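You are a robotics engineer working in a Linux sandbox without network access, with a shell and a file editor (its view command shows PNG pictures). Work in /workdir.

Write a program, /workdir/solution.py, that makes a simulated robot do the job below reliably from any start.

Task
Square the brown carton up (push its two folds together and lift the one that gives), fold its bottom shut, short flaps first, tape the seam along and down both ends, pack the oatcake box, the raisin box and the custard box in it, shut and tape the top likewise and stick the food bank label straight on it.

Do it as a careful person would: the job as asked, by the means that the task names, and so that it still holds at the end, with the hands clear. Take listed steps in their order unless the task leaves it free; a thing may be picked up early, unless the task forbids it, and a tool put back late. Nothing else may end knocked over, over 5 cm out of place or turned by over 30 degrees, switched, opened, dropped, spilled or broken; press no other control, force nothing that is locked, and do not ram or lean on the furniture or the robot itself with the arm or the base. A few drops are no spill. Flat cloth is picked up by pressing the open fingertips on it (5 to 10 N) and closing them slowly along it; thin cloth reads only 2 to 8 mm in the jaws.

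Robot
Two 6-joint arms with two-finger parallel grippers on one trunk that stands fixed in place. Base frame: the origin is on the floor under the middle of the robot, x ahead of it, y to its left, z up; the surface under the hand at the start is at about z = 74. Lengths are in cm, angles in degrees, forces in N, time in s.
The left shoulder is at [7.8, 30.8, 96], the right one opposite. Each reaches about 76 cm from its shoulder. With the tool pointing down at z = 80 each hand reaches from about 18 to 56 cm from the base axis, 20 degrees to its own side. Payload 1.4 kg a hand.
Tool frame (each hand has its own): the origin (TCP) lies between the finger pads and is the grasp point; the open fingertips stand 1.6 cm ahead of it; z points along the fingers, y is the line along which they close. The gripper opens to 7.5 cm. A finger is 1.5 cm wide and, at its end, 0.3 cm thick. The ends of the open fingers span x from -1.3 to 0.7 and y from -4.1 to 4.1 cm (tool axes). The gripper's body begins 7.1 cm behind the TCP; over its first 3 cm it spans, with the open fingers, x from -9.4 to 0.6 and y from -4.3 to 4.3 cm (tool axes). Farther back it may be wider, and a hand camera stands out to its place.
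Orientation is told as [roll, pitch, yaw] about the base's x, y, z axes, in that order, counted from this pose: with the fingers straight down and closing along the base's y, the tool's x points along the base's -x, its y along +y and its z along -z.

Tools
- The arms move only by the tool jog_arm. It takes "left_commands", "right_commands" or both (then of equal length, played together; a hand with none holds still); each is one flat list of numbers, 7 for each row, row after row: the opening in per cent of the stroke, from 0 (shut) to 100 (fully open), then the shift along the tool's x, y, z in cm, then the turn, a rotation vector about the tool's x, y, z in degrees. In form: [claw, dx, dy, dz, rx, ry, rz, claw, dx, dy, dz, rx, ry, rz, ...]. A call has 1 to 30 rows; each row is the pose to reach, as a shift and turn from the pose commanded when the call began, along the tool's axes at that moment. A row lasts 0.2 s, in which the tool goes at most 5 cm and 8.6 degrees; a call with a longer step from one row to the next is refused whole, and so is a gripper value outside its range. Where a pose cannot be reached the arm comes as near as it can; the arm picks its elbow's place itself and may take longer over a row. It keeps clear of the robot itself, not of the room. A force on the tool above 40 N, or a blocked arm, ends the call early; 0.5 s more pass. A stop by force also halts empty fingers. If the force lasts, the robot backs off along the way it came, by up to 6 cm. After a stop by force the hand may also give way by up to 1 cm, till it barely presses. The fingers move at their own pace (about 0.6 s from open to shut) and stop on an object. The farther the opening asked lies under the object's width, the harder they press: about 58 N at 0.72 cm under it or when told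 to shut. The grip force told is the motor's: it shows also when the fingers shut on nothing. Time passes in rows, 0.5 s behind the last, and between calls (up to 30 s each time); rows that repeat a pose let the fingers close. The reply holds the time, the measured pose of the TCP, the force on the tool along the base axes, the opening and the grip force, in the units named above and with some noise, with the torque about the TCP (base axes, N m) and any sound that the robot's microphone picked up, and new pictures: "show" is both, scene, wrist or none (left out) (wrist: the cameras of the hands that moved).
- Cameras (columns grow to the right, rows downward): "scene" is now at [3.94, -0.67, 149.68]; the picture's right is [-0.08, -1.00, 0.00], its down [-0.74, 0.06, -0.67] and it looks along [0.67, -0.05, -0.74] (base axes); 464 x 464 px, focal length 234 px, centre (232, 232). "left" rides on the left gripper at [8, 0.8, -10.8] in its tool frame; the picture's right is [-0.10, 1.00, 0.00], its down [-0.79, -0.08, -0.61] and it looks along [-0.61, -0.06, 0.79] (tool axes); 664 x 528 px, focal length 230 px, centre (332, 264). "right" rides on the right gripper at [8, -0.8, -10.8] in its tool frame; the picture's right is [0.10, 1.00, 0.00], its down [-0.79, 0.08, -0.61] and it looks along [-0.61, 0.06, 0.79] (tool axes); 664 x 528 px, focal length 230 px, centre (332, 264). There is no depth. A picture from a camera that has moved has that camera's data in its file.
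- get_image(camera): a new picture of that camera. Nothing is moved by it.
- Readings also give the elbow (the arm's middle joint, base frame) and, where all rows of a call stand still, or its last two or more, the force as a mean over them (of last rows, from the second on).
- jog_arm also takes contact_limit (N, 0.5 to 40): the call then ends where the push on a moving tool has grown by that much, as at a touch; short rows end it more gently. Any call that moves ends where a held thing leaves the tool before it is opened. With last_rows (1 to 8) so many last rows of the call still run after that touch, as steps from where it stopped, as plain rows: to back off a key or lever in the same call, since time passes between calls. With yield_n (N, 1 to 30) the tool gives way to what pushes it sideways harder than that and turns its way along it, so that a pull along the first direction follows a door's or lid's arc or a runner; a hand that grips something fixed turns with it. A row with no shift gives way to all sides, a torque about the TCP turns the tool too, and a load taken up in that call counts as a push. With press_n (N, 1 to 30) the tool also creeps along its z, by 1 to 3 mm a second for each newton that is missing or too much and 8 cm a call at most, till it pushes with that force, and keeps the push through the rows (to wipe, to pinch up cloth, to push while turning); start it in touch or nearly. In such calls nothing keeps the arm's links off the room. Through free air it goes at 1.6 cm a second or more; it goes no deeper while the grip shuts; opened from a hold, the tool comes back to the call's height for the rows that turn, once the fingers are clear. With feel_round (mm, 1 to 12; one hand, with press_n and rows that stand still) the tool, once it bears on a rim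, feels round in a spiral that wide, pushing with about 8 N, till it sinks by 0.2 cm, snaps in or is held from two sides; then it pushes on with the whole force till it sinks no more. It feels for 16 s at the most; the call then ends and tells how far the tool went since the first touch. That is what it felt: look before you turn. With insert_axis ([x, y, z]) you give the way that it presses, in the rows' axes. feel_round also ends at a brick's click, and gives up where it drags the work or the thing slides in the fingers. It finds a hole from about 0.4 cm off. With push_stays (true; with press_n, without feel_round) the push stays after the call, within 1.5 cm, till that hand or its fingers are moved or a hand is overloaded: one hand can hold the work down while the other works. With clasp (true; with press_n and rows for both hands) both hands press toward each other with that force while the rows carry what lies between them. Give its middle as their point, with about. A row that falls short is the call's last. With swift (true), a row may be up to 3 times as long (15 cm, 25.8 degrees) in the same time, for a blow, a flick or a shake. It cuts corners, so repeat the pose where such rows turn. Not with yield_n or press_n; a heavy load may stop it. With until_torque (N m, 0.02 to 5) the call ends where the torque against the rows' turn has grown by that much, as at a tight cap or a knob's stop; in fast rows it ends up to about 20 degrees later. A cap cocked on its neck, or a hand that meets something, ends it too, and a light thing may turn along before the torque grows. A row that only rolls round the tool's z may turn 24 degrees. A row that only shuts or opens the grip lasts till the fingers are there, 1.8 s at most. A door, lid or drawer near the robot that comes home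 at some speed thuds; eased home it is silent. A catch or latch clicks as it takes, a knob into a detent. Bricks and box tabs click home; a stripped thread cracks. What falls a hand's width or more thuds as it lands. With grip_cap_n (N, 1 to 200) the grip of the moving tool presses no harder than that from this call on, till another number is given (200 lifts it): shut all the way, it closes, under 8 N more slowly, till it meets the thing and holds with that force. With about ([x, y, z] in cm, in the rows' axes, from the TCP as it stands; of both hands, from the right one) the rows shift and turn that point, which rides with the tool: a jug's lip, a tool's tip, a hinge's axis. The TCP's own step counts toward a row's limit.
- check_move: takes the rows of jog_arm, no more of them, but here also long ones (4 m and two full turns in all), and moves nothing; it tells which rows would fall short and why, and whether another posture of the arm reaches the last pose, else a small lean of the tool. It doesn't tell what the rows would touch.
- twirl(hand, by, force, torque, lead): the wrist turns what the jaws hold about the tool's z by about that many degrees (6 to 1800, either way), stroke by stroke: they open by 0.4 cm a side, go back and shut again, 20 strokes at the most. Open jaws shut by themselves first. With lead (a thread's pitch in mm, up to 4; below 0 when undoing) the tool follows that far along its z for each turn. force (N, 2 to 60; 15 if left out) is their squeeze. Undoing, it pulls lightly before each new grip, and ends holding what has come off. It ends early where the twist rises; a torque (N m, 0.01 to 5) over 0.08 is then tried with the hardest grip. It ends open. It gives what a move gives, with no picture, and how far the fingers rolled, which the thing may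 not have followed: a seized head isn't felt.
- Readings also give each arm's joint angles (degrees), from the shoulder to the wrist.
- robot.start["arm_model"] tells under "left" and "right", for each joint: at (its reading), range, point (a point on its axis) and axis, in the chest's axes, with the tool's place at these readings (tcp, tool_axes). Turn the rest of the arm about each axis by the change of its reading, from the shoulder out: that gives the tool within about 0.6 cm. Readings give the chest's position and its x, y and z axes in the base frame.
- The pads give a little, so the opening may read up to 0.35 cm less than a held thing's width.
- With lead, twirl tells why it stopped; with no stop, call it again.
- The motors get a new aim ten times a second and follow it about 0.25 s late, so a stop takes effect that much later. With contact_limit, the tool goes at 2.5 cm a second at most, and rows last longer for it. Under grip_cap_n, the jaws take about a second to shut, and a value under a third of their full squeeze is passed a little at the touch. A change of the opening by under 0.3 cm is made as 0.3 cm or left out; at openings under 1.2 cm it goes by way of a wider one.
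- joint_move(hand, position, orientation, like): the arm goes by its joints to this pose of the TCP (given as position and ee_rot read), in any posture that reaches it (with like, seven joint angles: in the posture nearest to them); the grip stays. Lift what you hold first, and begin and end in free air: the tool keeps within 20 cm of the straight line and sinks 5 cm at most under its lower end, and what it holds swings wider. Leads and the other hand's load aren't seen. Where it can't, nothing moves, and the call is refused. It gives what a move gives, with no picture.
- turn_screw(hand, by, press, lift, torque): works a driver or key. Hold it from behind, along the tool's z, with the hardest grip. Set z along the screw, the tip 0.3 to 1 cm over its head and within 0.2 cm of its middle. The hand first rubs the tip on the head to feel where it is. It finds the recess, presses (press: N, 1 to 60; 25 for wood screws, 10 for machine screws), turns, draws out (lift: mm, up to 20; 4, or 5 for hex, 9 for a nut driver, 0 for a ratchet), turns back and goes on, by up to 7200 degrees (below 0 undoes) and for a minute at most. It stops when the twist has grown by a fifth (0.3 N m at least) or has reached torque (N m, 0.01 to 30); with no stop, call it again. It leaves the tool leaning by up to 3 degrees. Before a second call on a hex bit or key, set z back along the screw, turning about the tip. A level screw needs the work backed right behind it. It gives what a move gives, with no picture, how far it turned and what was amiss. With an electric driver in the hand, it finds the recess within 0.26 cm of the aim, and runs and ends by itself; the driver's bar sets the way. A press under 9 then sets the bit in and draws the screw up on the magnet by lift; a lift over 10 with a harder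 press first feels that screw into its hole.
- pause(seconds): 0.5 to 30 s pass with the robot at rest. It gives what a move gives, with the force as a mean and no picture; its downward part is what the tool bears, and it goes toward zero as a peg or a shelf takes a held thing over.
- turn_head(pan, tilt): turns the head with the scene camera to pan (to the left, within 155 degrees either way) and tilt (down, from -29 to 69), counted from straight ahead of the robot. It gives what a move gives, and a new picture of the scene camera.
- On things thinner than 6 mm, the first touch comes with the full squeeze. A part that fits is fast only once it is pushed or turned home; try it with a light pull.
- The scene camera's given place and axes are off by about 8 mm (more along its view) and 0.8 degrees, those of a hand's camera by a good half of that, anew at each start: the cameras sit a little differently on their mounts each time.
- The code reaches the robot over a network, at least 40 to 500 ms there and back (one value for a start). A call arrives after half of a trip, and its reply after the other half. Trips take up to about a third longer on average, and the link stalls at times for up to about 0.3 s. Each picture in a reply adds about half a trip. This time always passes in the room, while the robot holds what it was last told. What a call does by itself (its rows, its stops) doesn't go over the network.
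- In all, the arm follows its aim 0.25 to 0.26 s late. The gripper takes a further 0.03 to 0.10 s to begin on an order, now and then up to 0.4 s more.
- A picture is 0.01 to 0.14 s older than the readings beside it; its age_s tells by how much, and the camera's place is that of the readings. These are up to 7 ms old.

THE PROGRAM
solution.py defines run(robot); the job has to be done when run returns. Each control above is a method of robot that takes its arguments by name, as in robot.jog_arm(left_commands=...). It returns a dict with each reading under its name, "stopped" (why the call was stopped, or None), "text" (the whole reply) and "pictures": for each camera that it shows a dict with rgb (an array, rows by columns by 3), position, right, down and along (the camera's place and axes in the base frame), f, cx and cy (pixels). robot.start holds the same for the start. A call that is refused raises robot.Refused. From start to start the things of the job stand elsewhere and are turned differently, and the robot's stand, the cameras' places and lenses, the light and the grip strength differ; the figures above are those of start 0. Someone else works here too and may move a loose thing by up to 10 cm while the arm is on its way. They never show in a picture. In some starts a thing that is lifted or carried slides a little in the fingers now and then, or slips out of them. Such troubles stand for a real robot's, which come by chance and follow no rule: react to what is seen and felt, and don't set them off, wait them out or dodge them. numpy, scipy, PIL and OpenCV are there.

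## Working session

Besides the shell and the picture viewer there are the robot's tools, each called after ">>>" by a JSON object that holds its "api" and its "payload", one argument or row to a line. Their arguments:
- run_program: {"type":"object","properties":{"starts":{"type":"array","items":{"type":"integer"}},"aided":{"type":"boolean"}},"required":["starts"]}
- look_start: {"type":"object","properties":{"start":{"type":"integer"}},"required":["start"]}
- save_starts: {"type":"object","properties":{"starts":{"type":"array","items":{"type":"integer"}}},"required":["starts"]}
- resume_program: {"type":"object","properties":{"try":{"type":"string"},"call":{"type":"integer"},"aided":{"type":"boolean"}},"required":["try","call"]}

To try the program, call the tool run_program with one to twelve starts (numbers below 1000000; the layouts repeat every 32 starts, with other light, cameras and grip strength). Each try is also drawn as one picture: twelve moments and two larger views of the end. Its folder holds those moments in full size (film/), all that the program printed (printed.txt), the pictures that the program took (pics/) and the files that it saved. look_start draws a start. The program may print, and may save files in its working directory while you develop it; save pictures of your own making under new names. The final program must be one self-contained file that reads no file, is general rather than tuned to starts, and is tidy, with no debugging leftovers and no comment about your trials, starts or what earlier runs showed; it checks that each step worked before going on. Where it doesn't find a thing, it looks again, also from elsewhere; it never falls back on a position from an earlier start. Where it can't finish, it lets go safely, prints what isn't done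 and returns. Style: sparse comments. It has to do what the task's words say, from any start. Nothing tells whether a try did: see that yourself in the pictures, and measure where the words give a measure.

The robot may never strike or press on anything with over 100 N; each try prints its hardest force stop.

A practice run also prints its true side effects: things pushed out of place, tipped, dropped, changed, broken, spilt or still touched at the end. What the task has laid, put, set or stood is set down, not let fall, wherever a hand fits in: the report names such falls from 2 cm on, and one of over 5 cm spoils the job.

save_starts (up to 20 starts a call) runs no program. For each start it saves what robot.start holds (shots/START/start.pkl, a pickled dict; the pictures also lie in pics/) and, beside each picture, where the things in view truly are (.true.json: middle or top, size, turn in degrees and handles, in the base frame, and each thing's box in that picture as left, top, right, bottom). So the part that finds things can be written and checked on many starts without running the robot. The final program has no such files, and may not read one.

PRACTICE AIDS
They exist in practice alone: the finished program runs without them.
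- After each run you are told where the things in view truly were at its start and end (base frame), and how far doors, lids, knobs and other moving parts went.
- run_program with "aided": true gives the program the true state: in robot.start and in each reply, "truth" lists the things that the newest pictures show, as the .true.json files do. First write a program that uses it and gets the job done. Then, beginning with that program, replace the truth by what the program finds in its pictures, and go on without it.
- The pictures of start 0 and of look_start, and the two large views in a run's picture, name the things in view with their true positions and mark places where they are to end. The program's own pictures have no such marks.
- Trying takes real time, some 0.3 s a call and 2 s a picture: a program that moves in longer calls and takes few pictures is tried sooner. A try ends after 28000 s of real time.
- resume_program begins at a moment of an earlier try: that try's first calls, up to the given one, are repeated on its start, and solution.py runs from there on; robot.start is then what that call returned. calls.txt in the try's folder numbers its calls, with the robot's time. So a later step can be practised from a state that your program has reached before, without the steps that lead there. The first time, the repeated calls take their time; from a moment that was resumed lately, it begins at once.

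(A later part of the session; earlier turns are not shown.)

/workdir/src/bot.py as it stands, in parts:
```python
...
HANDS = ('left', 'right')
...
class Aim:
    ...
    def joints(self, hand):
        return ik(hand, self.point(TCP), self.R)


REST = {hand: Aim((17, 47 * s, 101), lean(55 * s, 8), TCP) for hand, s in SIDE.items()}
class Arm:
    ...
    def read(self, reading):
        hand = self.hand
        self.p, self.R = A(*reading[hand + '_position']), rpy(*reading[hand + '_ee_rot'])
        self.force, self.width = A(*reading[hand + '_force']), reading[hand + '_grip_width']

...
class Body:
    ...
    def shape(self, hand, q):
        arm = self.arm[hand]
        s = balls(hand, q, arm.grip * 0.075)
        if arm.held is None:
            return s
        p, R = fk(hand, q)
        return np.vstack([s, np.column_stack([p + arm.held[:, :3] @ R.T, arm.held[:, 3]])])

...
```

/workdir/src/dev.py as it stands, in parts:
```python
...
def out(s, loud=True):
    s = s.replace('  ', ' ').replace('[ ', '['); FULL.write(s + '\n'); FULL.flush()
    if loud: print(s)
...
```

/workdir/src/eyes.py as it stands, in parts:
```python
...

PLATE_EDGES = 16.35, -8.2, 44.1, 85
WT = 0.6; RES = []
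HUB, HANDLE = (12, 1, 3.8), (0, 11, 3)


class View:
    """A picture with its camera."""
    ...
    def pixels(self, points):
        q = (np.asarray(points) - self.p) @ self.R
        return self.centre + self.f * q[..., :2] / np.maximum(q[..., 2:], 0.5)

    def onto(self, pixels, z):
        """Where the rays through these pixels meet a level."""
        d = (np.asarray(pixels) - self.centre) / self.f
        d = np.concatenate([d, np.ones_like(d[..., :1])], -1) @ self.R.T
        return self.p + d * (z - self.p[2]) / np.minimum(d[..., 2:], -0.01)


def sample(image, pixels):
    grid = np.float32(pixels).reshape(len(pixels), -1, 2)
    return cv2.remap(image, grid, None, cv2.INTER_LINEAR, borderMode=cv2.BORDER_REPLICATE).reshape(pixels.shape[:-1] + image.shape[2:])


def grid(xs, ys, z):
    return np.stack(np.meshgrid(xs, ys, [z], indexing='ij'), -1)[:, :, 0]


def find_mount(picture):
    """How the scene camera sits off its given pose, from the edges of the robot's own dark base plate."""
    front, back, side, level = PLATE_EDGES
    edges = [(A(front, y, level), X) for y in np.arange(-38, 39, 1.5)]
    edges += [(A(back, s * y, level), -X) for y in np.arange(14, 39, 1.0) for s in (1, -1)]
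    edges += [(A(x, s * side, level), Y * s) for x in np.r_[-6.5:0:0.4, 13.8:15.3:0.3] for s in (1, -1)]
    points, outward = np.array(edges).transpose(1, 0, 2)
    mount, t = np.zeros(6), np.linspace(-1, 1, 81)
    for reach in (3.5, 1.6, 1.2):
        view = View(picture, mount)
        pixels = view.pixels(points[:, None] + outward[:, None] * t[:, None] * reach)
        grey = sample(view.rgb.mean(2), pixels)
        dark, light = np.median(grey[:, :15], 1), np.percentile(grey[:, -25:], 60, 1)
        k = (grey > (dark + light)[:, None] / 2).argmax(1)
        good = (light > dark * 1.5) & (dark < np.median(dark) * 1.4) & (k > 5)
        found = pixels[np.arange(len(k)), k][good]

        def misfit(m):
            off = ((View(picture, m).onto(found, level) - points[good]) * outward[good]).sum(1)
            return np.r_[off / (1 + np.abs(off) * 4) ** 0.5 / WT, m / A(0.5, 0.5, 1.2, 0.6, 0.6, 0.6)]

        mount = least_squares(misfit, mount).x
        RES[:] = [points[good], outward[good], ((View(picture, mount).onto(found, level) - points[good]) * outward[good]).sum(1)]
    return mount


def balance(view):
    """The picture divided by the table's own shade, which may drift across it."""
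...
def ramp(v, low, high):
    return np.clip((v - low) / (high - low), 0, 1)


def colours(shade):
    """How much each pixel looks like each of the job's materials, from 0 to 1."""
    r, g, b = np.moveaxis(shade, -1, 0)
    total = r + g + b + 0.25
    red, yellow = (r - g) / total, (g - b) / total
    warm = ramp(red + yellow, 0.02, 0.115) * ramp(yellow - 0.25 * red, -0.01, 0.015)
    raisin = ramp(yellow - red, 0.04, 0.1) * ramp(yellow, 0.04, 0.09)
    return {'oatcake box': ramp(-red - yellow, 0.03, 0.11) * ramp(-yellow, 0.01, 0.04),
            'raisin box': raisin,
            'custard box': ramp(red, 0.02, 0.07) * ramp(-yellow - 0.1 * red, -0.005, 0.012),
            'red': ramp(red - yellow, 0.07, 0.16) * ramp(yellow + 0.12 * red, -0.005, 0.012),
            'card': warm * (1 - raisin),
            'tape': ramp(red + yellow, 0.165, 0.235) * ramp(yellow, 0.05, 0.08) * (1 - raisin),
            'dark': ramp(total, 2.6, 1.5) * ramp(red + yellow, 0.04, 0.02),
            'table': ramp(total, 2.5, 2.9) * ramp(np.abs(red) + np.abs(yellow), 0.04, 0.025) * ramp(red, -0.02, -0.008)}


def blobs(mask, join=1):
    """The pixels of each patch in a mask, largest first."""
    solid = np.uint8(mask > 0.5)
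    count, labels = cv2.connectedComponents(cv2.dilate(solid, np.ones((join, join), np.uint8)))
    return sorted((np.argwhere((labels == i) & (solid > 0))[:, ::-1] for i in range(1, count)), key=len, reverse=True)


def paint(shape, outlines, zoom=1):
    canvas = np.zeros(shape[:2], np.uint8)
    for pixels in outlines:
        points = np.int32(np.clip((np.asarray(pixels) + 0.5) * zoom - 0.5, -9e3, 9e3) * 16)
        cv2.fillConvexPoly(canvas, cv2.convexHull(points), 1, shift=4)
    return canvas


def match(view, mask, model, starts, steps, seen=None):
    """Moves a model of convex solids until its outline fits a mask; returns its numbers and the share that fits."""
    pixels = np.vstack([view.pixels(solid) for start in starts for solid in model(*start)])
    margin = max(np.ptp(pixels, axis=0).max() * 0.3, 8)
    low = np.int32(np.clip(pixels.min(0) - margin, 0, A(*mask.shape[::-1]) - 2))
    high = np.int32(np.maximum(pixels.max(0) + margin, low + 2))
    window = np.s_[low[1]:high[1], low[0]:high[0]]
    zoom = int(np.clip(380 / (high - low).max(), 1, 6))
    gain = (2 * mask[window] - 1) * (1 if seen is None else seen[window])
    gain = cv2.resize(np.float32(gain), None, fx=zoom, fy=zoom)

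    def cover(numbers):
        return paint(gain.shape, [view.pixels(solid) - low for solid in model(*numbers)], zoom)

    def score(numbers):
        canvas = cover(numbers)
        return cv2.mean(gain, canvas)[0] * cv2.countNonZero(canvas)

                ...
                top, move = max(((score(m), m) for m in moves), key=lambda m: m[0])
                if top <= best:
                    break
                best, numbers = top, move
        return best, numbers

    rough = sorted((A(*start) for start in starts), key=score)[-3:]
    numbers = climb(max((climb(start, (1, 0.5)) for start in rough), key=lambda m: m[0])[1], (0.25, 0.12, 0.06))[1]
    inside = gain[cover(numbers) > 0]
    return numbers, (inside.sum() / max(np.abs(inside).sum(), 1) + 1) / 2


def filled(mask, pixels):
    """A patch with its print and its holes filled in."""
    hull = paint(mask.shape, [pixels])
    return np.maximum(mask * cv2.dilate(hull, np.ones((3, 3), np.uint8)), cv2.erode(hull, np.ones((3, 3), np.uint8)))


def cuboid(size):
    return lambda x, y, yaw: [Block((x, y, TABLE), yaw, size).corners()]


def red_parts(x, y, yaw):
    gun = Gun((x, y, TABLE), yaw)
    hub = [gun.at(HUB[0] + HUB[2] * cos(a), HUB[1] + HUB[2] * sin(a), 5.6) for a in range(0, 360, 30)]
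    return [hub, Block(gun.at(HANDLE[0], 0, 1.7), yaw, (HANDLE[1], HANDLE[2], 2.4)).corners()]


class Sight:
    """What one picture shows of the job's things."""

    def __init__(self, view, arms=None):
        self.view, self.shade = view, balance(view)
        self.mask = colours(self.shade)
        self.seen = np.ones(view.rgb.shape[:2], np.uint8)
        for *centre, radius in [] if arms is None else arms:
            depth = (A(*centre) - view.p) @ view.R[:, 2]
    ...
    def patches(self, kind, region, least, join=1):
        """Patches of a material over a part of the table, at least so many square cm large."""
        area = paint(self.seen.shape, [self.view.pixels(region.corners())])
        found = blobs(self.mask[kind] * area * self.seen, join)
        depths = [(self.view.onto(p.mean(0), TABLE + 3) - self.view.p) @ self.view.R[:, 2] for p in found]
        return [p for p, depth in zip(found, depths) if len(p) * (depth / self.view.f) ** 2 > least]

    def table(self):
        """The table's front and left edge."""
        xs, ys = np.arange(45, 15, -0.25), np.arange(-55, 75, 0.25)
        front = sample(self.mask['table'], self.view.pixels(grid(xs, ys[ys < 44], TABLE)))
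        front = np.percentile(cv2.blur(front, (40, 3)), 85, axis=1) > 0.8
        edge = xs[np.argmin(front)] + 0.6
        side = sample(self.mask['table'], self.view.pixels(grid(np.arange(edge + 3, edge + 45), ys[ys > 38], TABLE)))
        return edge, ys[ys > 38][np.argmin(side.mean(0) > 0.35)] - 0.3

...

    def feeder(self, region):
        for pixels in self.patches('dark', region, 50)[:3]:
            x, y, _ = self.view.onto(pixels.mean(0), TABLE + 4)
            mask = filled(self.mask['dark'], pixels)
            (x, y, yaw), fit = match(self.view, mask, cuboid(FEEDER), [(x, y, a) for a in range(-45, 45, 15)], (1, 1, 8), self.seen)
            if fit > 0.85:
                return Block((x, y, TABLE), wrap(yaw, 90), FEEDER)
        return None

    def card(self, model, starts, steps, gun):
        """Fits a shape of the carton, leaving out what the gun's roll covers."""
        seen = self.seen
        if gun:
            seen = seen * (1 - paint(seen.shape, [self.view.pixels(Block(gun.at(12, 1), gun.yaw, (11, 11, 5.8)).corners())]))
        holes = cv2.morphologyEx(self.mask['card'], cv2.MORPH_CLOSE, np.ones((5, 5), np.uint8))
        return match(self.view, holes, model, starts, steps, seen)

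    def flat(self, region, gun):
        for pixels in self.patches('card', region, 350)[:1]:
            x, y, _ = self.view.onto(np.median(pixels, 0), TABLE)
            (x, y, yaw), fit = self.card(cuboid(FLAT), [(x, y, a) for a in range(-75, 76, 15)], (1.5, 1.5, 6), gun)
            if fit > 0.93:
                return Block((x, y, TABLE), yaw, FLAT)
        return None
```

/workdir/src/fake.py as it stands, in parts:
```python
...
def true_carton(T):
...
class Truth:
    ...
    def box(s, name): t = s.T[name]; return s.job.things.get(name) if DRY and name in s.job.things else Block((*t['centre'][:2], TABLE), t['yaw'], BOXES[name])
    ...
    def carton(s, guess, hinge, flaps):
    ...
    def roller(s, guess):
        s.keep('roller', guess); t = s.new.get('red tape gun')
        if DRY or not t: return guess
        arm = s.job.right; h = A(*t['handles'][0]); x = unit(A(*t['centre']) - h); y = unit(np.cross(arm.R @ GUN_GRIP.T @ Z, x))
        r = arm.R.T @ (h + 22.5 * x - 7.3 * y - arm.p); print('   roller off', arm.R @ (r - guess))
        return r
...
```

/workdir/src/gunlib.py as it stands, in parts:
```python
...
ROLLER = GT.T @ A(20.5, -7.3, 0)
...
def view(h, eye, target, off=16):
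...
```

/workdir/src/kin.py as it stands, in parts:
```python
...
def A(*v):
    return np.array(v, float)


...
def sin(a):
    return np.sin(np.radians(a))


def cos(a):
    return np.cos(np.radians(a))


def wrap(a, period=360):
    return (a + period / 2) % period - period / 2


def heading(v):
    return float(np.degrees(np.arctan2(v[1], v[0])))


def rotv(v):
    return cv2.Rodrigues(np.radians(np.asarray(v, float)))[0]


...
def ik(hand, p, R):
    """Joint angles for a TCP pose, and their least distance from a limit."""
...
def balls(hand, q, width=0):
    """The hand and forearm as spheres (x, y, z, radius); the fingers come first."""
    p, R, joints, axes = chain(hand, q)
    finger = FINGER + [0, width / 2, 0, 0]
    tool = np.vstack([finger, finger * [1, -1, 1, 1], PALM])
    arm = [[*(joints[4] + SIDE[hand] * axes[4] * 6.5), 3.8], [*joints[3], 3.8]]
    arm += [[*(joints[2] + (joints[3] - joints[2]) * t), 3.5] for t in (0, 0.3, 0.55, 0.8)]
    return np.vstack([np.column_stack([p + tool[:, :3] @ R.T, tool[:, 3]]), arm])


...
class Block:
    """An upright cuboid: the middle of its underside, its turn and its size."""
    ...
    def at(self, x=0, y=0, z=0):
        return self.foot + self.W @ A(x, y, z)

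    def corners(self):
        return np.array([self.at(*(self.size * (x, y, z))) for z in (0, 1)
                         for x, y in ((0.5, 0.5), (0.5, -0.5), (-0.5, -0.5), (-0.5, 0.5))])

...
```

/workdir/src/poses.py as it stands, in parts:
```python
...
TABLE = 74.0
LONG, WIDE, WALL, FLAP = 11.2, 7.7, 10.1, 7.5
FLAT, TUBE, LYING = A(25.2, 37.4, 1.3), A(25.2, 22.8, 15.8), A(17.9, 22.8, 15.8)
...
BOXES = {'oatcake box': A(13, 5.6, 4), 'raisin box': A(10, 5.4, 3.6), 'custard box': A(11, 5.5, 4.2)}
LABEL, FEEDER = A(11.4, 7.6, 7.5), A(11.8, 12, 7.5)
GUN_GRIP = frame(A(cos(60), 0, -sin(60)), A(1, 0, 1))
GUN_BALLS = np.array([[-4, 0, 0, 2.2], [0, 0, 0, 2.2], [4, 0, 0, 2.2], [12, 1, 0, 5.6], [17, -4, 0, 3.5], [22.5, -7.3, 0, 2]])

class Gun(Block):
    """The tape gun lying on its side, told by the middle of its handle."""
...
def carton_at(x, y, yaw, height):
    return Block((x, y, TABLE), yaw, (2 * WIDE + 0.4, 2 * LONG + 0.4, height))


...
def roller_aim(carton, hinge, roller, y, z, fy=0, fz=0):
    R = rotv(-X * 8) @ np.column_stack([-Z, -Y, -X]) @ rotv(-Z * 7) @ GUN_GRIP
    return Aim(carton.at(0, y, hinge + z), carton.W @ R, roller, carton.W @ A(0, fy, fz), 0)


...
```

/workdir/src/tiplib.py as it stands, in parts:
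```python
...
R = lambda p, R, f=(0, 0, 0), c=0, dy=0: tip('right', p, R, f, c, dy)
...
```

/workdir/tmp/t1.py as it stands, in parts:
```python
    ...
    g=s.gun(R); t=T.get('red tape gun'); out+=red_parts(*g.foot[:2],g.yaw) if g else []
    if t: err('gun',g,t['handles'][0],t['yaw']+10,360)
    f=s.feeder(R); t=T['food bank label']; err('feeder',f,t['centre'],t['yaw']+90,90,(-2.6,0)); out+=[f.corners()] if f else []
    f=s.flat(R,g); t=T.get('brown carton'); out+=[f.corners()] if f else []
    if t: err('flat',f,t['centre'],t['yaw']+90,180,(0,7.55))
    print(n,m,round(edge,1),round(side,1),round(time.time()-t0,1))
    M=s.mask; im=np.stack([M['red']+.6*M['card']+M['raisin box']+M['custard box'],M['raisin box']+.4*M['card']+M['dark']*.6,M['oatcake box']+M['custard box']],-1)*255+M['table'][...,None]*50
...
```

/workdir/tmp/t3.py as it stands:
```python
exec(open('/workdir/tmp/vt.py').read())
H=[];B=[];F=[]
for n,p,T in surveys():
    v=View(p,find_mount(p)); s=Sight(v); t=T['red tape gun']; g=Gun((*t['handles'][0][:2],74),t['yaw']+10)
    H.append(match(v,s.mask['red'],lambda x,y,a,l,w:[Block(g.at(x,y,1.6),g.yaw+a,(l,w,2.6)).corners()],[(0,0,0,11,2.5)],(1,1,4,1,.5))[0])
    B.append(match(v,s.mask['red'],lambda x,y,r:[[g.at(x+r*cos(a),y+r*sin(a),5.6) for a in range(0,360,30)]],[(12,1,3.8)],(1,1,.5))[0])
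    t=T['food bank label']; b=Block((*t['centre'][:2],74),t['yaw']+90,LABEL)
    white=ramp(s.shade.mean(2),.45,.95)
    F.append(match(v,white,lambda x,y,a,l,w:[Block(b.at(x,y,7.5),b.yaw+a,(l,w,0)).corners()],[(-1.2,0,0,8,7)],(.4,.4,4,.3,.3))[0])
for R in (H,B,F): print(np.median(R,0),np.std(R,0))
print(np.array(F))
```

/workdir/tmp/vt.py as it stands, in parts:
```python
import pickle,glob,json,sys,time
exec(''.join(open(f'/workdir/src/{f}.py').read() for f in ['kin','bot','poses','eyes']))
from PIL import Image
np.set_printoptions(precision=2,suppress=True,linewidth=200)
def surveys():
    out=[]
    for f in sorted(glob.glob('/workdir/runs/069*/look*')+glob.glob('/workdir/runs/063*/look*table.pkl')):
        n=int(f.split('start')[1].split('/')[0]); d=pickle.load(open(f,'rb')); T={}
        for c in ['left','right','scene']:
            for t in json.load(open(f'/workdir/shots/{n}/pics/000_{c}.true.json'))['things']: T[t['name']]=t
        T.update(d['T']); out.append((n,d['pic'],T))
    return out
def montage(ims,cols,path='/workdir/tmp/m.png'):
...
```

View /workdir/tmp/m.png

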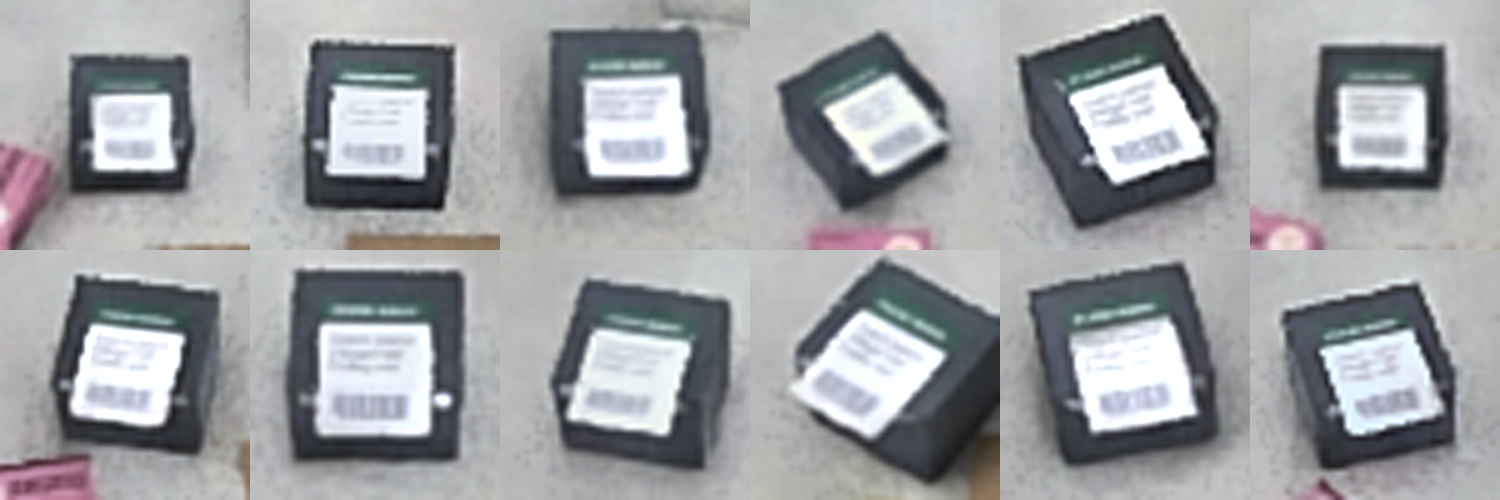

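```bash
cd /workdir && sed -i "s/t=T\['red tape gun'\]; g=Gun/t=T.get('red tape gun')\n    if not t: continue\n    g=Gun/" tmp/t3.py && python3 tmp/t3.py | head -3; python3 - <<'E'
exec(open('/workdir/tmp/vt.py').read())
for n,p,T in surveys():
    v=View(p,find_mount(p)); s=Sight(v); edge,side=s.table(); R=Block((edge+25,side-63,74),0,(50,126,5))
    if s.box('oatcake box',R) is None:
        print(n,edge,[ (len(q),np.ptp(q,axis=0)) for q in s.patches('oatcake box',R,10,6)]); c=np.int32(v.pixels(A(*T['oatcake box']['centre'])))
        montage([cv2.resize(i[c[1]-22:c[1]+38,c[0]-35:c[0]+35]*190,None,fx=5,fy=5) for i in (s.shade,s.mask['oatcake box'])],2)
E
```

```text
[ 0.41 -0.12 -9.62 12.4   2.03] [0.1  0.19 0.66 0.18 0.14]
[13.03  0.5   3.72] [0.12 0.26 0.09]
[-1.11 -0.08  0.    9.32  7.75] [0.26 0.14 0.42 0.12 0.12]
25 29.6 []
```

```bash
cd /workdir && python3 - <<'E'
s=open('/workdir/src/eyes.py').read()
s=s.replace("WT = 0.6; RES = []\nHUB, HANDLE = (12, 1, 3.8), (0, 11, 3)\n","")
s=s.replace("/ WT,","/ 0.6,").replace("        RES[:] = [points[good], outward[good], ((View(picture, mount).onto(found, level) - points[good]) * outward[good]).sum(1)]\n","")
a=s.index("def paint("); b=s.index("def match(")
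s=s[:a]+'''def paint(shape, outlines, zoom=1, holes=0):
    """Fills the hulls of some sets of pixels; the last ones may be holes."""
    canvas = np.zeros(shape[:2], np.uint8)
    for i, pixels in enumerate(outlines):
        points = np.int32(np.clip((np.asarray(pixels) + 0.5) * zoom - 0.5, -9e3, 9e3) * 16)
        cv2.fillConvexPoly(canvas, cv2.convexHull(points), int(i < len(outlines) - holes), shift=4)
    return canvas


'''+s[b:]
s=s.replace("steps, seen=None):","steps, seen, holes=0):").replace("(1 if seen is None else seen[window])","seen[window]").replace("for solid in model(*numbers)], zoom)","for solid in model(*numbers)], zoom, holes)")
s=s.replace("ramp(total, 2.6, 1.5) * ramp(red + yellow, 0.04, 0.02)","ramp(total, 3, 1.4) * ramp(red + yellow, 0.04, 0.02)")
s=s.replace("np.percentile(cv2.blur(front, (40, 3)), 85, axis=1) > 0.8","cv2.blur(front, (48, 3)).max(1) > 0.8")
a=s.index("def red_parts"); b=s.index("class Sight")
s=s[:a]+'''def drum(gun, radius, levels):
    return [gun.at(HUB[0] + radius * cos(a), HUB[1] + radius * sin(a), z) for a in range(0, 360, 30) for z in levels]


def red_parts(x, y, yaw):
    gun = Gun((x, y, TABLE), yaw)
    return [drum(gun, 3.7, [5.6]), Block(gun.at(0.4, 0, 1.6), yaw, (12.4, 2.1, 2.6)).corners()]


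def feeder_parts(x, y, yaw):
    """The feeder's body, and the white part of the label on it."""
    label = Block((x, y, TABLE), yaw, LABEL)
    return [Block(label.at(2.6), yaw, FEEDER).corners(), Block(label.at(-1.1, 0, 7.5), yaw, (9.2, 7.6, 0)).corners()]


'''+s[b:]
a=s.index("    def feeder(self"); b=s.index("    def card(self")
s=s[:a]+'''    def label(self, region):
        """The label on its feeder."""
        for pixels in self.patches('dark', region, 50, 3)[:4]:
            x, y, _ = self.view.onto(pixels.mean(0), TABLE + 4)
            starts = [(x - 2, y, a) for a in range(-60, 61, 15)]
            seen = self.seen * (self.mask['card'] < 0.5)
            (x, y, yaw), fit = match(self.view, self.mask['dark'], feeder_parts, starts, (1, 1, 8), seen, 1)
            body, white = (paint(seen.shape, [self.view.pixels(part)]) * seen for part in feeder_parts(x, y, yaw))
            if fit > 0.75 and white.sum() > body.sum() * 0.2 and cv2.mean(self.mask['dark'], white)[0] < 0.4:
                return Block((x, y, TABLE), yaw, LABEL)
        return None

'''+s[b:]
s=s.replace("self.view.pixels(Block(gun.at(12, 1), gun.yaw, (11, 11, 5.8)).corners())","self.view.pixels(drum(gun, 6, (0, 5.8)))")
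open('/workdir/src/eyes.py','w').write(s)
s=open('/workdir/src/poses.py').read()
s=s.replace("GUN_BALLS = np.array([[-4, 0, 0, 2.2], [0, 0, 0, 2.2], [4, 0, 0, 2.2], [12, 1, 0, 5.6], [17, -4, 0, 3.5], [22.5, -7.3, 0, 2]])",
"HUB, ROLLER = A(12.8, 2.7, 0), A(23.4, -3.4, 0)\nGUN_BALLS = np.array([[-4, 0, 0, 2.2], [0, 0, 0, 2.2], [4, 0, 0, 2.2], [*HUB, 5.6], [18, -1, 0, 3.5], [*ROLLER, 2]])")
s=s.replace("rotv(-Z * 7) @ GUN_GRIP","rotv(-Z * 9) @ GUN_GRIP")
open('/workdir/src/poses.py','w').write(s)
s=open('tmp/t1.py').read()
s=s.replace("t['yaw']+10,360","t['yaw'],360").replace("s.feeder(R)","s.label(R)").replace("90,90,(-2.6,0)); out+=[f.corners()]","90,360); out+=feeder_parts(*f.foot[:2],f.yaw)").replace("print(n,m,round(edge,1),round(side,1),round(time.time()-t0,1))","print(n,round(edge,1),round(side,1),end=' | ')")
open('tmp/t1.py','w').write(s)
E
python3 tmp/t1.py x
```

```text
14 22.8 44.7 | 16 32.6 54.7 | 17 19.6 45.0 | 18 19.6 50.0 | 19 23.1 54.7 | 2 19.6 50.0 | 22 23.1 50.0 | 25 19.6 59.7 | 28 23.4 49.7 | 5 27.8 55.0 | 8 22.8 60.2 | 9 23.1 49.7 | [ 0.1   0.06 -0.08 -0.15  0.21 -0.16] [0.09 0.22 1.06 0.35 0.22 0.47]
oatcake box [ 0.01  0.08 -0.04] [0.15 0.08 0.89] [0.3  0.21 1.56] 0
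raisin box [0.01 0.07 0.09] [0.23 0.13 1.78] [0.5  0.27 4.  ] 0
custard box [ 0.    0.05 -0.11] [0.3  0.1  0.61] [0.65 0.26 1.  ] 0
gun [0.01 0.05 0.45] [0.11 0.18 0.54] [0.21 0.37 1.55] 0
feeder [-7.95  1.73 -5.01] [17.54  4.23 61.46] [ 47.9   14.89 178.04] 0
flat [-0.04 -0.03  0.34] [0.14 0.21 0.68] [0.32 0.38 1.5 ] 0
```

```bash
cd /workdir && python3 - <<'E'
exec(open('/workdir/tmp/vt.py').read())
arms=np.vstack([balls(h,REST[h].joints(h)[0],7.5) for h in HANDS])
for n,p,T in surveys():
    v=View(p,find_mount(p)); s=Sight(v,arms); edge,side=s.table(); R=Block((edge+33,side-45,74),0,(42,90,5)); t=T['food bank label']
    f=s.label(R); print(n,f and (f.foot[:2]-t['centre'][:2],round(f.yaw-t['yaw']-90,1)),[len(q) for q in s.patches('dark',R,50,3)],end=' | ')
E
```

```text
14 (array([-0.57,  0.21]), np.float64(-0.0)) [439] | 16 (array([-0.42,  0.01]), np.float64(0.0)) [589] | 17 (array([0.02, 0.01]), np.float64(0.5)) [608] | 18 (array([0.13, 0.  ]), np.float64(0.0)) [522] | 19 (array([-0.01, -0.09]), np.float64(-0.6)) [717] | 2 (array([-0.01, -0.1 ]), np.float64(-0.5)) [435] | 22 (array([ 0.18, -0.09]), np.float64(0.4)) [645] | 25 (array([-0.1 ,  0.24]), np.float64(0.0)) [781] | 28 (array([-0.26, -0.12]), np.float64(2.0)) [684] | 5 (array([-0.02, -0.02]), np.float64(-0.5)) [866] | 8 (array([ 0.12, -0.03]), np.float64(0.5)) [792] | 9 (array([-0.45,  0.24]), np.float64(-1.0)) [622] | 
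```

```bash
cd /workdir && cat > tmp/t3.py <<'E'
exec(open('/workdir/tmp/vt.py').read())
ims=[]
m=find_mount(pickle.load(open(glob.glob('runs/068*/look*374.0*')[0],'rb'))['pic']); print(m)
for f in sorted(glob.glob('runs/06[78]*/look*roller.pkl')):
    d=pickle.load(open(f,'rb')); v=View(d['pic'],m); s=Sight(v); p,R,w=d['arms']['right']; t=d['T']['red tape gun']
    G=R@GUN_GRIP.T@rotv(Z*-2.6); P=lambda x,y,z: p+G@A(x-2,y,z)
    print(P(0,0,0),t['handles'],P(*ROLLER))
    lo=np.int32(v.pixels(P(*ROLLER)))-(25,50); k=9
    for im in (s.shade*200,np.stack([s.mask['red'],s.mask['tape'],s.mask['card']*.6],-1)*255):
        im=np.ascontiguousarray(cv2.resize(im[lo[1]:lo[1]+70,lo[0]:lo[0]+95],None,fx=k,fy=k,interpolation=cv2.INTER_CUBIC))
        for c,r,h in ((HUB,5.3,2.4),(ROLLER,1.3,2.4),(HUB,3.7,2.7)):
            cv2.polylines(im,[cv2.convexHull(np.int32((v.pixels([P(c[0]+r*cos(a),c[1]+r*sin(a),z) for a in range(0,360,20) for z in (-h,h)])-lo+.5)*k))],True,(255,255,255),1)
        ims.append(im)
montage(ims,2)
E
python3 tmp/t3.py
```

```text
[-0.1  -0.1   0.97  0.16 -0.51 -0.22]
[ 38.13 -21.92 111.92] [[38.1, -21.7, 111.7]] [ 38.58 -17.92  88.62]
[ 35.89 -22.3  112.02] [[35.9, -22.0, 112.0]] [ 36.3  -18.31  88.72]
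```

View /workdir/tmp/m.png

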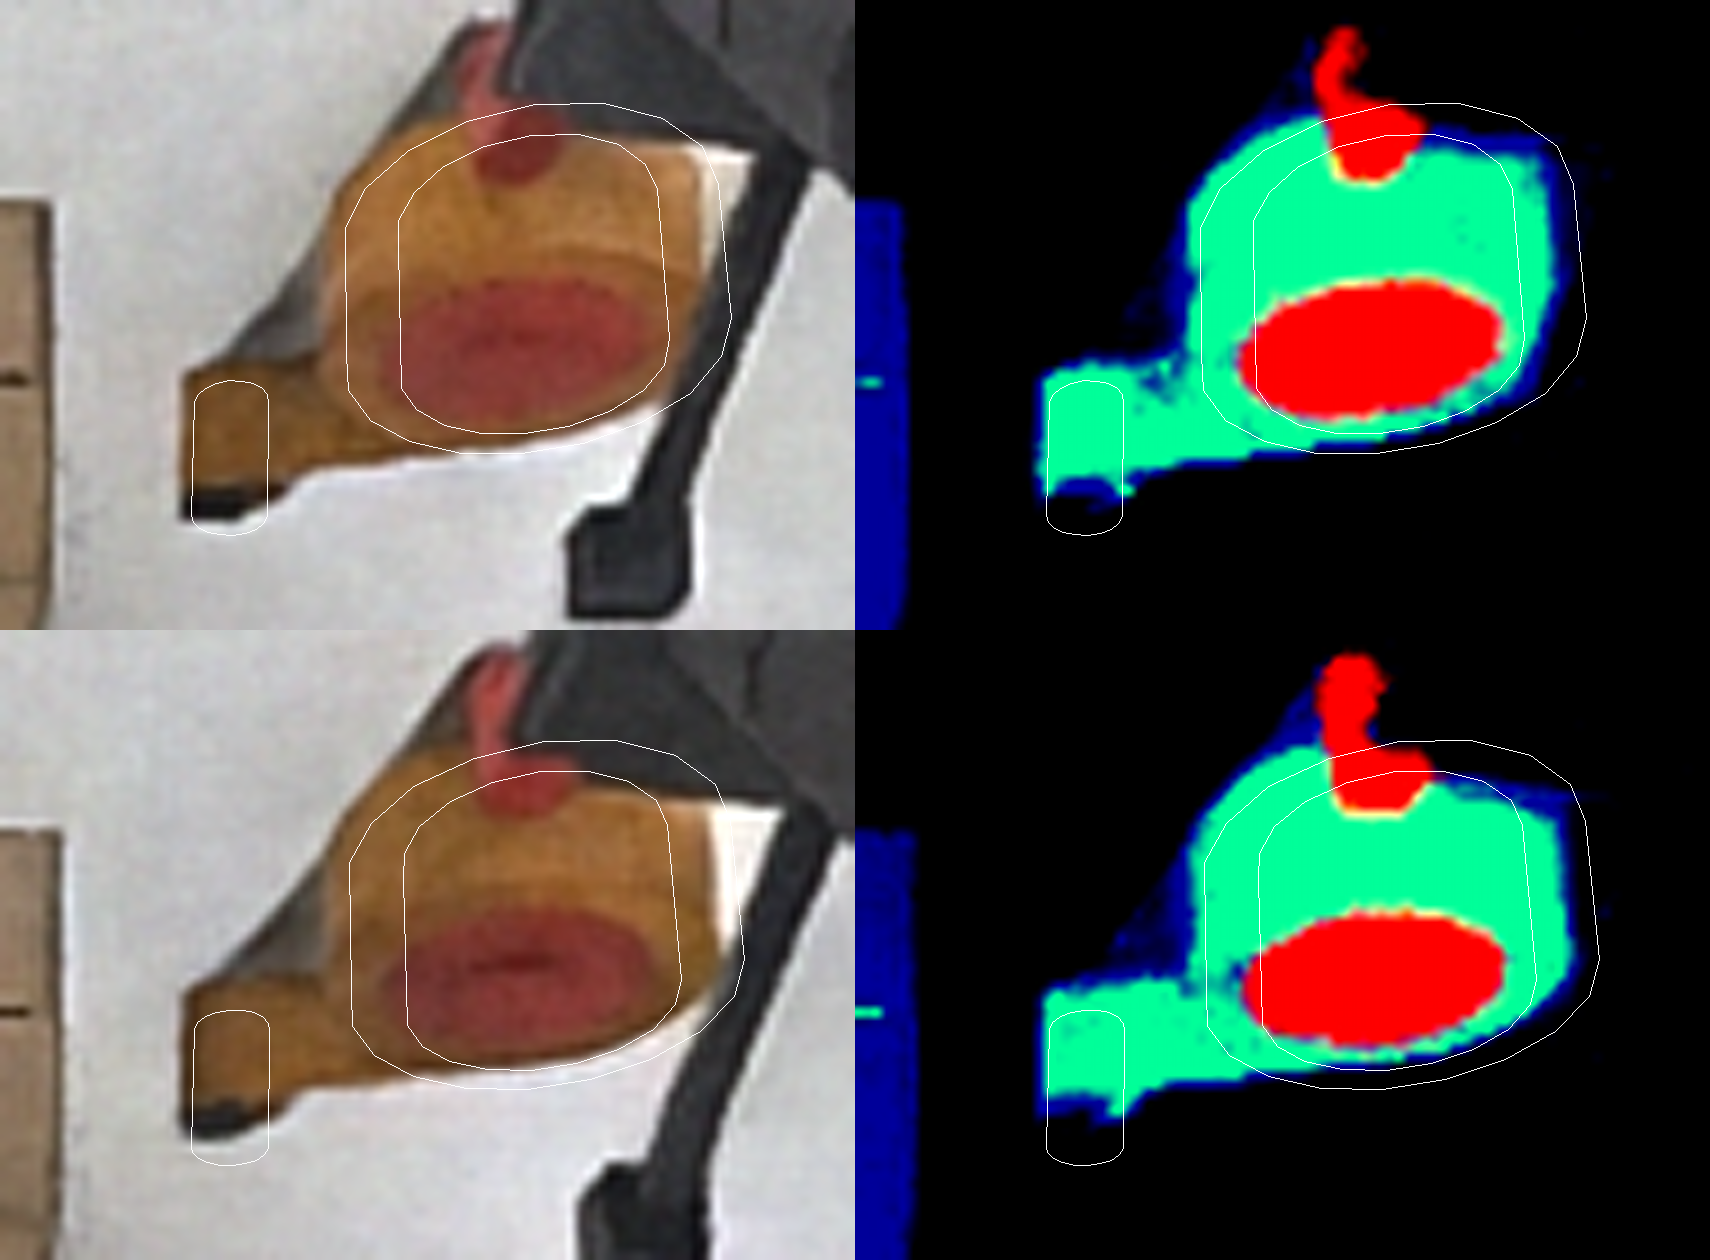

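```bash
cd /workdir && cp -r src src_bak2 && mkdir -p old/src && mv src/exp*.py src/core0.py src/dbg.py src/gunlib.py src/tiplib.py old/src/ && python3 - <<'E'
s=open('/workdir/src/eyes.py').read()
a=s.index("class Sight:")
s=s[:a]+'''def tube_parts(x, y, yaw, angle):
    tube = Block((x, y, TABLE), yaw, TUBE)
    return [[tube.at(u, v - up * cos(angle), up * sin(angle) + 0.4 * (up > 0)) for u in (-12.6, 12.6) for v in (-11.4, 11.4) for up in (0, 15.4)]]


def carton_parts(hinge, flaps):
    def parts(x, y, yaw):
        body = carton_at(x, y, yaw, hinge + 0.2)
        edges = [body.at(s * (WIDE - FLAP * sin(flaps)), v, hinge + FLAP * cos(flaps)) for s in (1, -1) for v in (-LONG, LONG)]
        return [np.vstack([body.corners(), edges])]

    return parts


class Sight:
    """What one picture shows of the job's things; the finders give None for what they can't make out."""

    def __init__(self, view, arms=()):
        self.view, self.shade = view, balance(view)
        self.mask = colours(self.shade)
        self.seen = np.ones(view.rgb.shape[:2], np.uint8)
        for *centre, radius in arms:
            depth = (A(*centre) - view.p) @ view.R[:, 2]
            if depth > radius:
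                cv2.circle(self.seen, tuple(map(int, view.pixels(A(*centre)))), int(view.f * (radius + 0.7) / depth + 1), 0, -1)

    def area(self, points):
        return paint(self.seen.shape, [self.view.pixels(points)])

    def share(self, kind, points):
        return sample(self.mask[kind], self.view.pixels(np.array(points)))

    def patches(self, kind, region, least, join=0.3, seen=1):
        """Patches of a material within a region, at least so many square cm large."""
        def scale(p):
            return max((p - self.view.p) @ self.view.R[:, 2], 5) / self.view.f

        found = blobs(self.mask[kind] * self.area(region.corners()) * self.seen * seen, int(join / scale(region.foot)) + 1)
        return [p for p in found if len(p) * scale(self.view.onto(p.mean(0), TABLE + 3)) ** 2 > least]

    def table(self):
        """The table's front and left edge."""
        xs, ys = np.arange(45, 15, -0.25), np.arange(38, 75, 0.25)
        front = cv2.blur(self.share('table', grid(xs, np.arange(-55, 44, 0.25), TABLE)), (48, 3))
        edge = xs[np.argmin(front.max(1) > 0.8)] + 0.6
        side = self.share('table', grid(np.arange(edge + 3, edge + 45), ys, TABLE))
        return edge, ys[np.argmin(side.mean(0) > 0.35)] - 0.3

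    def box(self, name, region):
        for pixels in self.patches(name, region, 10, 2)[:2]:
            x, y, _ = self.view.onto(pixels.mean(0), TABLE + 2.5)
            starts = [(x, y, yaw) for yaw in range(0, 180, 15)]
            (x, y, yaw), fit = match(self.view, filled(self.mask[name], pixels), cuboid(BOXES[name]), starts, (0.6, 0.6, 8), self.seen)
            if fit > 0.7:
                return Block((x, y, TABLE), wrap(yaw, 180), BOXES[name])
        return None

    def gun(self, region):
        patches = self.patches('red', region, 5)[:3]
        places = [self.view.onto(p.mean(0), TABLE + 4.5) for p in patches]
        starts = [(*a[:2], heading(b - a) - 12) for a, b in permutations(places, 2)]
        starts += [(*(a - rotv(Z * yaw) @ X * 6)[:2], yaw) for a in places for yaw in range(-180, 180, 20)]
        if starts:
            mask = self.mask['red'] * cv2.dilate(paint(self.seen.shape, patches), KERNEL)
            (x, y, yaw), fit = match(self.view, mask, red_parts, starts, (1, 1, 5), self.seen)
            if fit > 0.65:
                return Gun((x, y, TABLE), wrap(yaw))
        return None

    def label(self, region):
        """The label on its feeder."""
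        seen = self.seen * (self.mask['card'] < 0.5)
        for pixels in self.patches('dark', region, 50, 0.8)[:3]:
            x, y, _ = self.view.onto(pixels.mean(0), TABLE + 4)
            starts = [(x - 2, y, a) for a in range(-60, 61, 15)]
            mask = self.mask['dark'] * cv2.dilate(paint(seen.shape, [pixels]), KERNEL)
            (x, y, yaw), fit = match(self.view, mask, feeder_parts, starts, (1, 1, 8), seen, 1)
            white = self.area(feeder_parts(x, y, yaw)[1])
            if fit > 0.6 and cv2.mean(seen, white)[0] > 0.7 and cv2.mean(mask, white * seen)[0] < 0.4:
                return Block((x, y, TABLE), yaw, LABEL)
        return None

    def card(self, region, gun, model, height, turns, *more):
        """Fits one shape of the carton, leaving out what the gun's roll covers; returns its numbers and their fit."""
        seen = self.seen * (1 - self.area(drum(gun, 6.2, (0, 5.8)))) if gun else self.seen
        patches = self.patches('card', region, 60, 0.3, seen)
        if not patches:
            return None, 0
        x, y, _ = self.view.onto(patches[0].mean(0), TABLE + height / 2)
        near = self.area(Block((x, y, TABLE), 0, (44, 50, height)).corners())
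        mask = cv2.morphologyEx(self.mask['card'] * near, cv2.MORPH_CLOSE, KERNEL)
        mask = np.maximum(mask, self.area(Block((x, y, TABLE + height / 2), 0, (9, 9, 0)).corners()))
        starts = [(x + u, y, yaw, *more) for yaw in turns for u in (-2, 1)]
        numbers = match(self.view, mask, model, starts, (1.5, 1.5, 6, 6)[:3 + len(more)], seen)[0]
        outline = self.area(np.vstack(model(*numbers)))
        whole = np.maximum(paint(seen.shape, patches[:1]) * (mask > 0.5), outline) * seen
        solid = np.maximum(mask > 0.5, cv2.erode(outline, np.ones((15, 15), np.uint8)))
        return numbers, (outline * solid * seen).sum() / max(whole.sum(), 1)

    def roller(self, guess):
        """The middle of the roller, from the strip of tape that runs over it."""
        xs, ys = np.arange(-6, 6, 0.15), np.arange(4.5, -4.5, -0.15)
        strip = self.share('tape', grid(xs, ys, 0.7) + guess)
        wide = strip.sum(0) * 0.15 > 2.5
        k = np.argmax(wide)
        run = strip[:, k + 3:k + 9].mean(1) if wide.any() and 0 < k < len(ys) - 9 else xs * 0
        if not 3.2 < run.sum() * 0.15 < 6.5:
            return None
        return guess + A(xs @ run / run.sum(), ys[k] - 1.5, 0)
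'''
s=s.replace("PLATE_EDGES = 16.35, -8.2, 44.1, 85\n","PLATE_EDGES = 16.35, -8.2, 44.1, 85\nKERNEL = np.ones((5, 5), np.uint8)\n")
s=s.replace("""    inside = gain[cover(numbers) > 0]
    return numbers, (inside.sum() / max(np.abs(inside).sum(), 1) + 1) / 2""","""    inside, patch = cover(numbers) > 0, gain > 0
    return numbers, (inside & patch).sum() / max((inside & (gain < 0) | patch).sum(), 1)""")
open('/workdir/src/eyes.py','w').write(s)
s=open('/workdir/src/kin.py').read()
s=s.replace("""    arm += [[*(joints[2] + (joints[3] - joints[2]) * t), 3.5] for t in (0, 0.3, 0.55, 0.8)]
""","""    arm += [[*(joints[2] + (joints[3] - joints[2]) * t), 3.5] for t in (0, 0.3, 0.55, 0.8)]
""")
open('/workdir/src/kin.py','w').write(s)
s=open('tmp/t1.py').read()
s=s.replace("s=Sight(v);","s=Sight(v,np.vstack([balls(h,REST[h].joints(h)[0],7.5) for h in HANDS]));").replace("s.label(R)","s.label(Block((edge+36,side-50,74),0,(36,100,5)))").replace("f=s.flat(R,g);","f,fit=s.card(R,g,cuboid(FLAT),1,range(-75,76,15)); print(round(fit,2),end=' '); f=Block((*f[:2],74),f[2],FLAT);")
open('tmp/t1.py','w').write(s)
E
python3 tmp/t1.py x; cat > tmp/t4.py <<'E'
exec(open('/workdir/tmp/vt.py').read()); exec(open('/workdir/src/fake.py').read().split('class Truth')[0])
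m=find_mount(pickle.load(open(glob.glob('runs/068*/look*374.0*')[0],'rb'))['pic']); R=Block((53,-13,74),0,(50,126,5)); ims=[]
for f in sorted(glob.glob('runs/06[3578]*/look*.pkl')):
    d=pickle.load(open(f,'rb')); k=d['kind']
    if k in('table','flat'): continue
    t0=time.time(); arms=np.vstack([balls(h,ik(h,p,Rr)[0],w) for h,(p,Rr,w) in d['arms'].items()]); s=Sight(View(d['pic'],m),arms); g=s.gun(R); tc=true_carton(d['T'])
    if k=='roller':
        p,Rr,w=d['arms']['right']; q=p+Rr@GUN_GRIP.T@rotv(Z*-2.6)@(ROLLER-2*X); r=s.roller(q); print(f[5:8],k,None if r is None else r-q); continue
    fits={'tube':s.card(R,g,tube_parts,15,range(-30,31,15),90),'up0':s.card(R,g,carton_parts(17.7,0),25,range(-90,90,15)),'up53':s.card(R,g,carton_parts(17.7,53),20,range(-90,90,15)),'up90':s.card(R,g,carton_parts(17.7,90),18,range(-90,90,15)),'ly':s.card(R,g,cuboid(LYING),15,range(-30,31,15))}
    b=max(fits,key=lambda q:fits[q][1])
    print(f[5:8],k,d['args'][-1] if k=='carton' else '',b,fits[b][0],'true',tc and (tc[0][:2],round(wrap(heading(tc[1][:,0])-90,180),1)),d['T'].get('brown carton left wall',{}).get('now'),np.array([v[1] for v in fits.values()]),round(time.time()-t0,1))
E
python3 tmp/t4.py
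```

```text
0.92 14 22.8 44.7 | 0.93 16 32.6 54.7 | 0.95 17 19.6 45.0 | 0.92 18 19.6 50.0 | 0.96 19 23.1 54.7 | 0.93 2 19.6 50.0 | 0.95 22 23.1 50.0 | 0.96 25 19.6 59.7 | 0.93 28 23.4 49.7 | 0.95 5 27.8 55.0 | 0.96 8 22.8 60.2 | 0.95 9 23.1 49.7 | [ 0.1   0.06 -0.08 -0.15  0.21 -0.16] [0.09 0.22 1.06 0.35 0.22 0.47]
oatcake box [ 0.01  0.08 -0.04] [0.15 0.08 0.89] [0.3  0.21 1.56] 0
raisin box [0.01 0.07 0.09] [0.23 0.13 1.78] [0.5  0.27 4.  ] 0
custard box [ 0.    0.05 -0.11] [0.3  0.1  0.61] [0.65 0.26 1.  ] 0
gun [-0.01  0.06  0.33] [0.1  0.18 0.5 ] [0.2  0.4  1.26] 0
feeder [-0.12  0.02  0.05] [0.24 0.12 0.61] [0.53 0.24 1.48] 0
flat [-0.05 -0.04  0.67] [0.14 0.23 0.92] [0.29 0.46 2.22] 0
063 tube  tube [45.86 -0.71 -1.5  89.64] true (array([45.82, -1.3 ]), -1.0) None [0.96 0.87 0.77 0.78 0.81] 0.3
063 carton 0 up0 [40.63  0.24 -2.94] true (array([40.25,  0.01]), -2.6) None [0.9  0.97 0.78 0.76 0.75] 0.3
063 carton 53 ly [ 48.16  -1.33 -10.5 ] true (array([46.32, -1.07]), -8.0) None [0.86 0.81 0.93 0.94 0.94] 0.3
065 carton 53 ly [44.04 -0.15 -3.42] true (array([42.58, -0.34]), -4.0) None [0.87 0.76 0.94 0.96 0.97] 0.3
067 carton 53 up90 [40.27  0.11 -4.86] true (array([40.36, -0.4 ]), -6.0) None [0.85 0.74 0.93 0.95 0.94] 0.3
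067 roller [ 0.98 -0.    0.  ]
067 carton 90 up90 [40.34  0.01 -5.94] true (array([40.36, -0.2 ]), -6.0) None [0.86 0.74 0.92 0.95 0.95] 0.3
068 carton 90 up90 [39.65 -0.68 39.  ] true (array([39.77, -0.96]), 38.0) 91.2 [0.87 0.76 0.91 0.95 0.93] 0.4
068 carton 90 up90 [ 39.11  -1.16 -58.08] true (array([39.09, -1.22]), -56.0) 91.2 [0.82 0.77 0.89 0.94 0.9 ] 0.4
068 carton 90 up90 [38.1  -0.63 -5.22] true (array([38.14, -0.7 ]), -6.0) 91.2 [0.85 0.74 0.92 0.95 0.94] 0.3
068 roller [ 1.47 -0.15  0.  ]
068 carton 90 up90 [38.11 -0.48 -5.28] true None None [0.86 0.74 0.92 0.95 0.94] 0.3
068 lying  ly [41.76 -0.92 -1.5 ] true None None [0.86 0.74 0.91 0.93 0.95] 0.3
```

```bash
cd /workdir && python3 - <<'E'
s=open('/workdir/src/eyes.py').read()
s=s.replace("grid(xs, ys, 0.7)","grid(xs, ys, 1.4)").replace("ramp(red + yellow, 0.02, 0.115)","ramp(red + yellow, 0.035, 0.125)")
s=s.replace("gain = cv2.resize(np.float32(gain), None, fx=zoom, fy=zoom)","gain = cv2.resize(cv2.GaussianBlur(np.float32(gain), (0, 0), 0.9), None, fx=zoom, fy=zoom)")
open('/workdir/src/eyes.py','w').write(s)
E
python3 tmp/t1.py x | tail -7; python3 tmp/t4.py | cut -c1-150 | grep -v 53
```

```text
0.9 14 22.8 44.7 | 0.92 16 32.6 54.7 | 0.93 17 19.6 45.0 | 0.9 18 19.6 50.0 | 0.95 19 23.1 54.7 | 0.9 2 19.6 50.0 | 0.94 22 23.1 50.0 | 0.94 25 19.6 59.7 | 0.92 28 23.4 49.7 | 0.93 5 27.8 55.0 | 0.95 8 22.8 60.2 | 0.94 9 23.1 49.7 | [ 0.1   0.06 -0.08 -0.15  0.21 -0.16] [0.09 0.22 1.06 0.35 0.22 0.47]
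oatcake box [ 0.03  0.07 -0.25] [0.16 0.07 1.13] [0.29 0.21 2.52] 0
raisin box [-0.    0.07  0.5 ] [0.25 0.14 1.63] [0.5  0.31 4.  ] 0
custard box [ 0.    0.06 -0.04] [0.28 0.11 0.68] [0.58 0.26 1.  ] 0
gun [-0.    0.06  0.39] [0.11 0.17 0.4 ] [0.2  0.4  1.26] 0
feeder [-0.05  0.01 -0.12] [0.23 0.12 1.28] [0.53 0.23 3.48] 0
flat [-0.07 -0.01  0.71] [0.19 0.21 0.85] [0.43 0.35 1.64] 0
063 tube  tube [45.9  -0.91 -1.5  90.36] true (array([45.82, -1.3 ]), -1.0) None [0.95 0.86 0.77 0.79 0.81] 0.3
063 carton 0 up0 [40.66  0.28 -2.64] true (array([40.25,  0.01]), -2.6) None [0.9  0.96 0.79 0.78 0.76] 0.3
067 roller [0.49 0.3  0.  ]
067 carton 90 ly [41.3   0.11 -4.5 ] true (array([40.36, -0.2 ]), -6.0) None [0.86 0.76 0.92 0.94 0.94] 0.3
068 carton 90 up90 [39.84 -0.76 38.64] true (array([39.77, -0.96]), 38.0) 91.2 [0.87 0.76 0.9  0.94 0.92] 0.3
068 carton 90 up90 [ 39.1   -1.05 -58.08] true (array([39.09, -1.22]), -56.0) 91.2 [0.8  0.76 0.88 0.93 0.9 ] 0.3
068 carton 90 up90 [38.29 -0.62 -5.22] true (array([38.14, -0.7 ]), -6.0) 91.2 [0.86 0.75 0.92 0.94 0.93] 0.3
068 roller [1.02 0.15 0.  ]
068 carton 90 up90 [38.2  -0.57 -4.56] true None None [0.85 0.74 0.92 0.94 0.94] 0.3
068 lying  ly [41.64 -0.9   0.  ] true None None [0.85 0.73 0.91 0.93 0.94] 0.3
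```

```bash
cd /workdir && sed -i 's/ramp(red + yellow, 0.035, 0.125)/ramp(red + yellow, 0.02, 0.115)/' src/eyes.py && cat > tmp/t3.py <<'E'
exec(open('/workdir/tmp/vt.py').read())
F=[];B={k:[] for k in BOXES}
for n,p,T in surveys():
    v=View(p,find_mount(p)); s=Sight(v); t=T.get('brown carton'); edge,side=s.table(); R=Block((edge+25,side-63,74),0,(50,126,5))
    if t:
        b=Block((*t['centre'][:2],74),t['yaw']+90,FLAT); g=s.gun(R); seen=1-s.area(drum(g,6.2,(0,5.8)))
        F.append(match(v,s.mask['card'],lambda x,y,a,l,w:[Block(b.at(x,y-7.55),b.yaw+a,(l,w,1.0)).corners()],[(0,0,0,25,37)],(.5,.5,2,.5,.5),seen)[0])
    for k in BOXES:
        t=T[k]; b=Block((*t['centre'][:2],74),t['yaw'],BOXES[k])
        B[k].append(match(v,filled(s.mask[k],s.patches(k,R,10,2)[0]),lambda x,y,a,l,w:[Block(b.at(x,y),b.yaw+a,(l+b.size[0],w+b.size[1],b.size[2])).corners()],[(0,0,0,0,0)],(.5,.5,4,.5,.5),s.seen)[0])
for R in (F,*B.values()): print(np.median(R,0),np.std(R,0))
m=find_mount(pickle.load(open(glob.glob('runs/068*/look*374.0*')[0],'rb'))['pic']); R=Block((53,-13,74),0,(50,126,5))
for f in sorted(glob.glob('runs/068*/look*carton.pkl')+glob.glob('runs/063*/look*carton.pkl')[:2]):
    d=pickle.load(open(f,'rb')); s=Sight(View(d['pic'],m)); h=25.2 if d['args'][-1]==0 else 17.9; n,_=s.card(R,s.gun(R),cuboid((15.8,22.8,h)),18,range(-90,90,15))
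    print(n,match(s.view,s.mask['card'],lambda x,y,a,l,w:[Block((x,y,74),a,(l,w,h)).corners()],[(*n,15.8,22.8)],(.5,.5,2,.5,.5),s.seen)[0])
E
python3 tmp/t3.py
```

```text
[-0.06  0.    0.5  24.59 36.5 ] [0.13 0.12 0.4  0.26 0.21]
[-0.07  0.14  0.   -0.47 -0.62] [0.05 0.14 0.87 0.16 0.22]
[-0.12  0.14  0.   -0.8  -0.59] [0.29 0.14 1.83 0.48 0.18]
[-0.03  0.   -0.24 -0.08 -0.17] [0.17 0.26 1.17 0.13 0.2 ]
[40.52  0.26 -2.22] [40.39  0.29 -2.1  15.49 21.89]
[ 47.15  -1.13 -10.5 ] [47.02 -1.25 -9.26 17.12 22.33]
[39.56 -0.59 38.64] [39.62 -0.59 37.88 15.3  22.21]
[ 39.02  -1.07 -57.72] [ 39.02  -1.17 -55.72  15.02  22.05]
[38.19 -0.72 -4.86] [38.19 -0.66 -4.74 15.3  22.3 ]
[38.11 -0.48 -5.28] [38.17 -0.54 -4.78 15.29 22.39]
```

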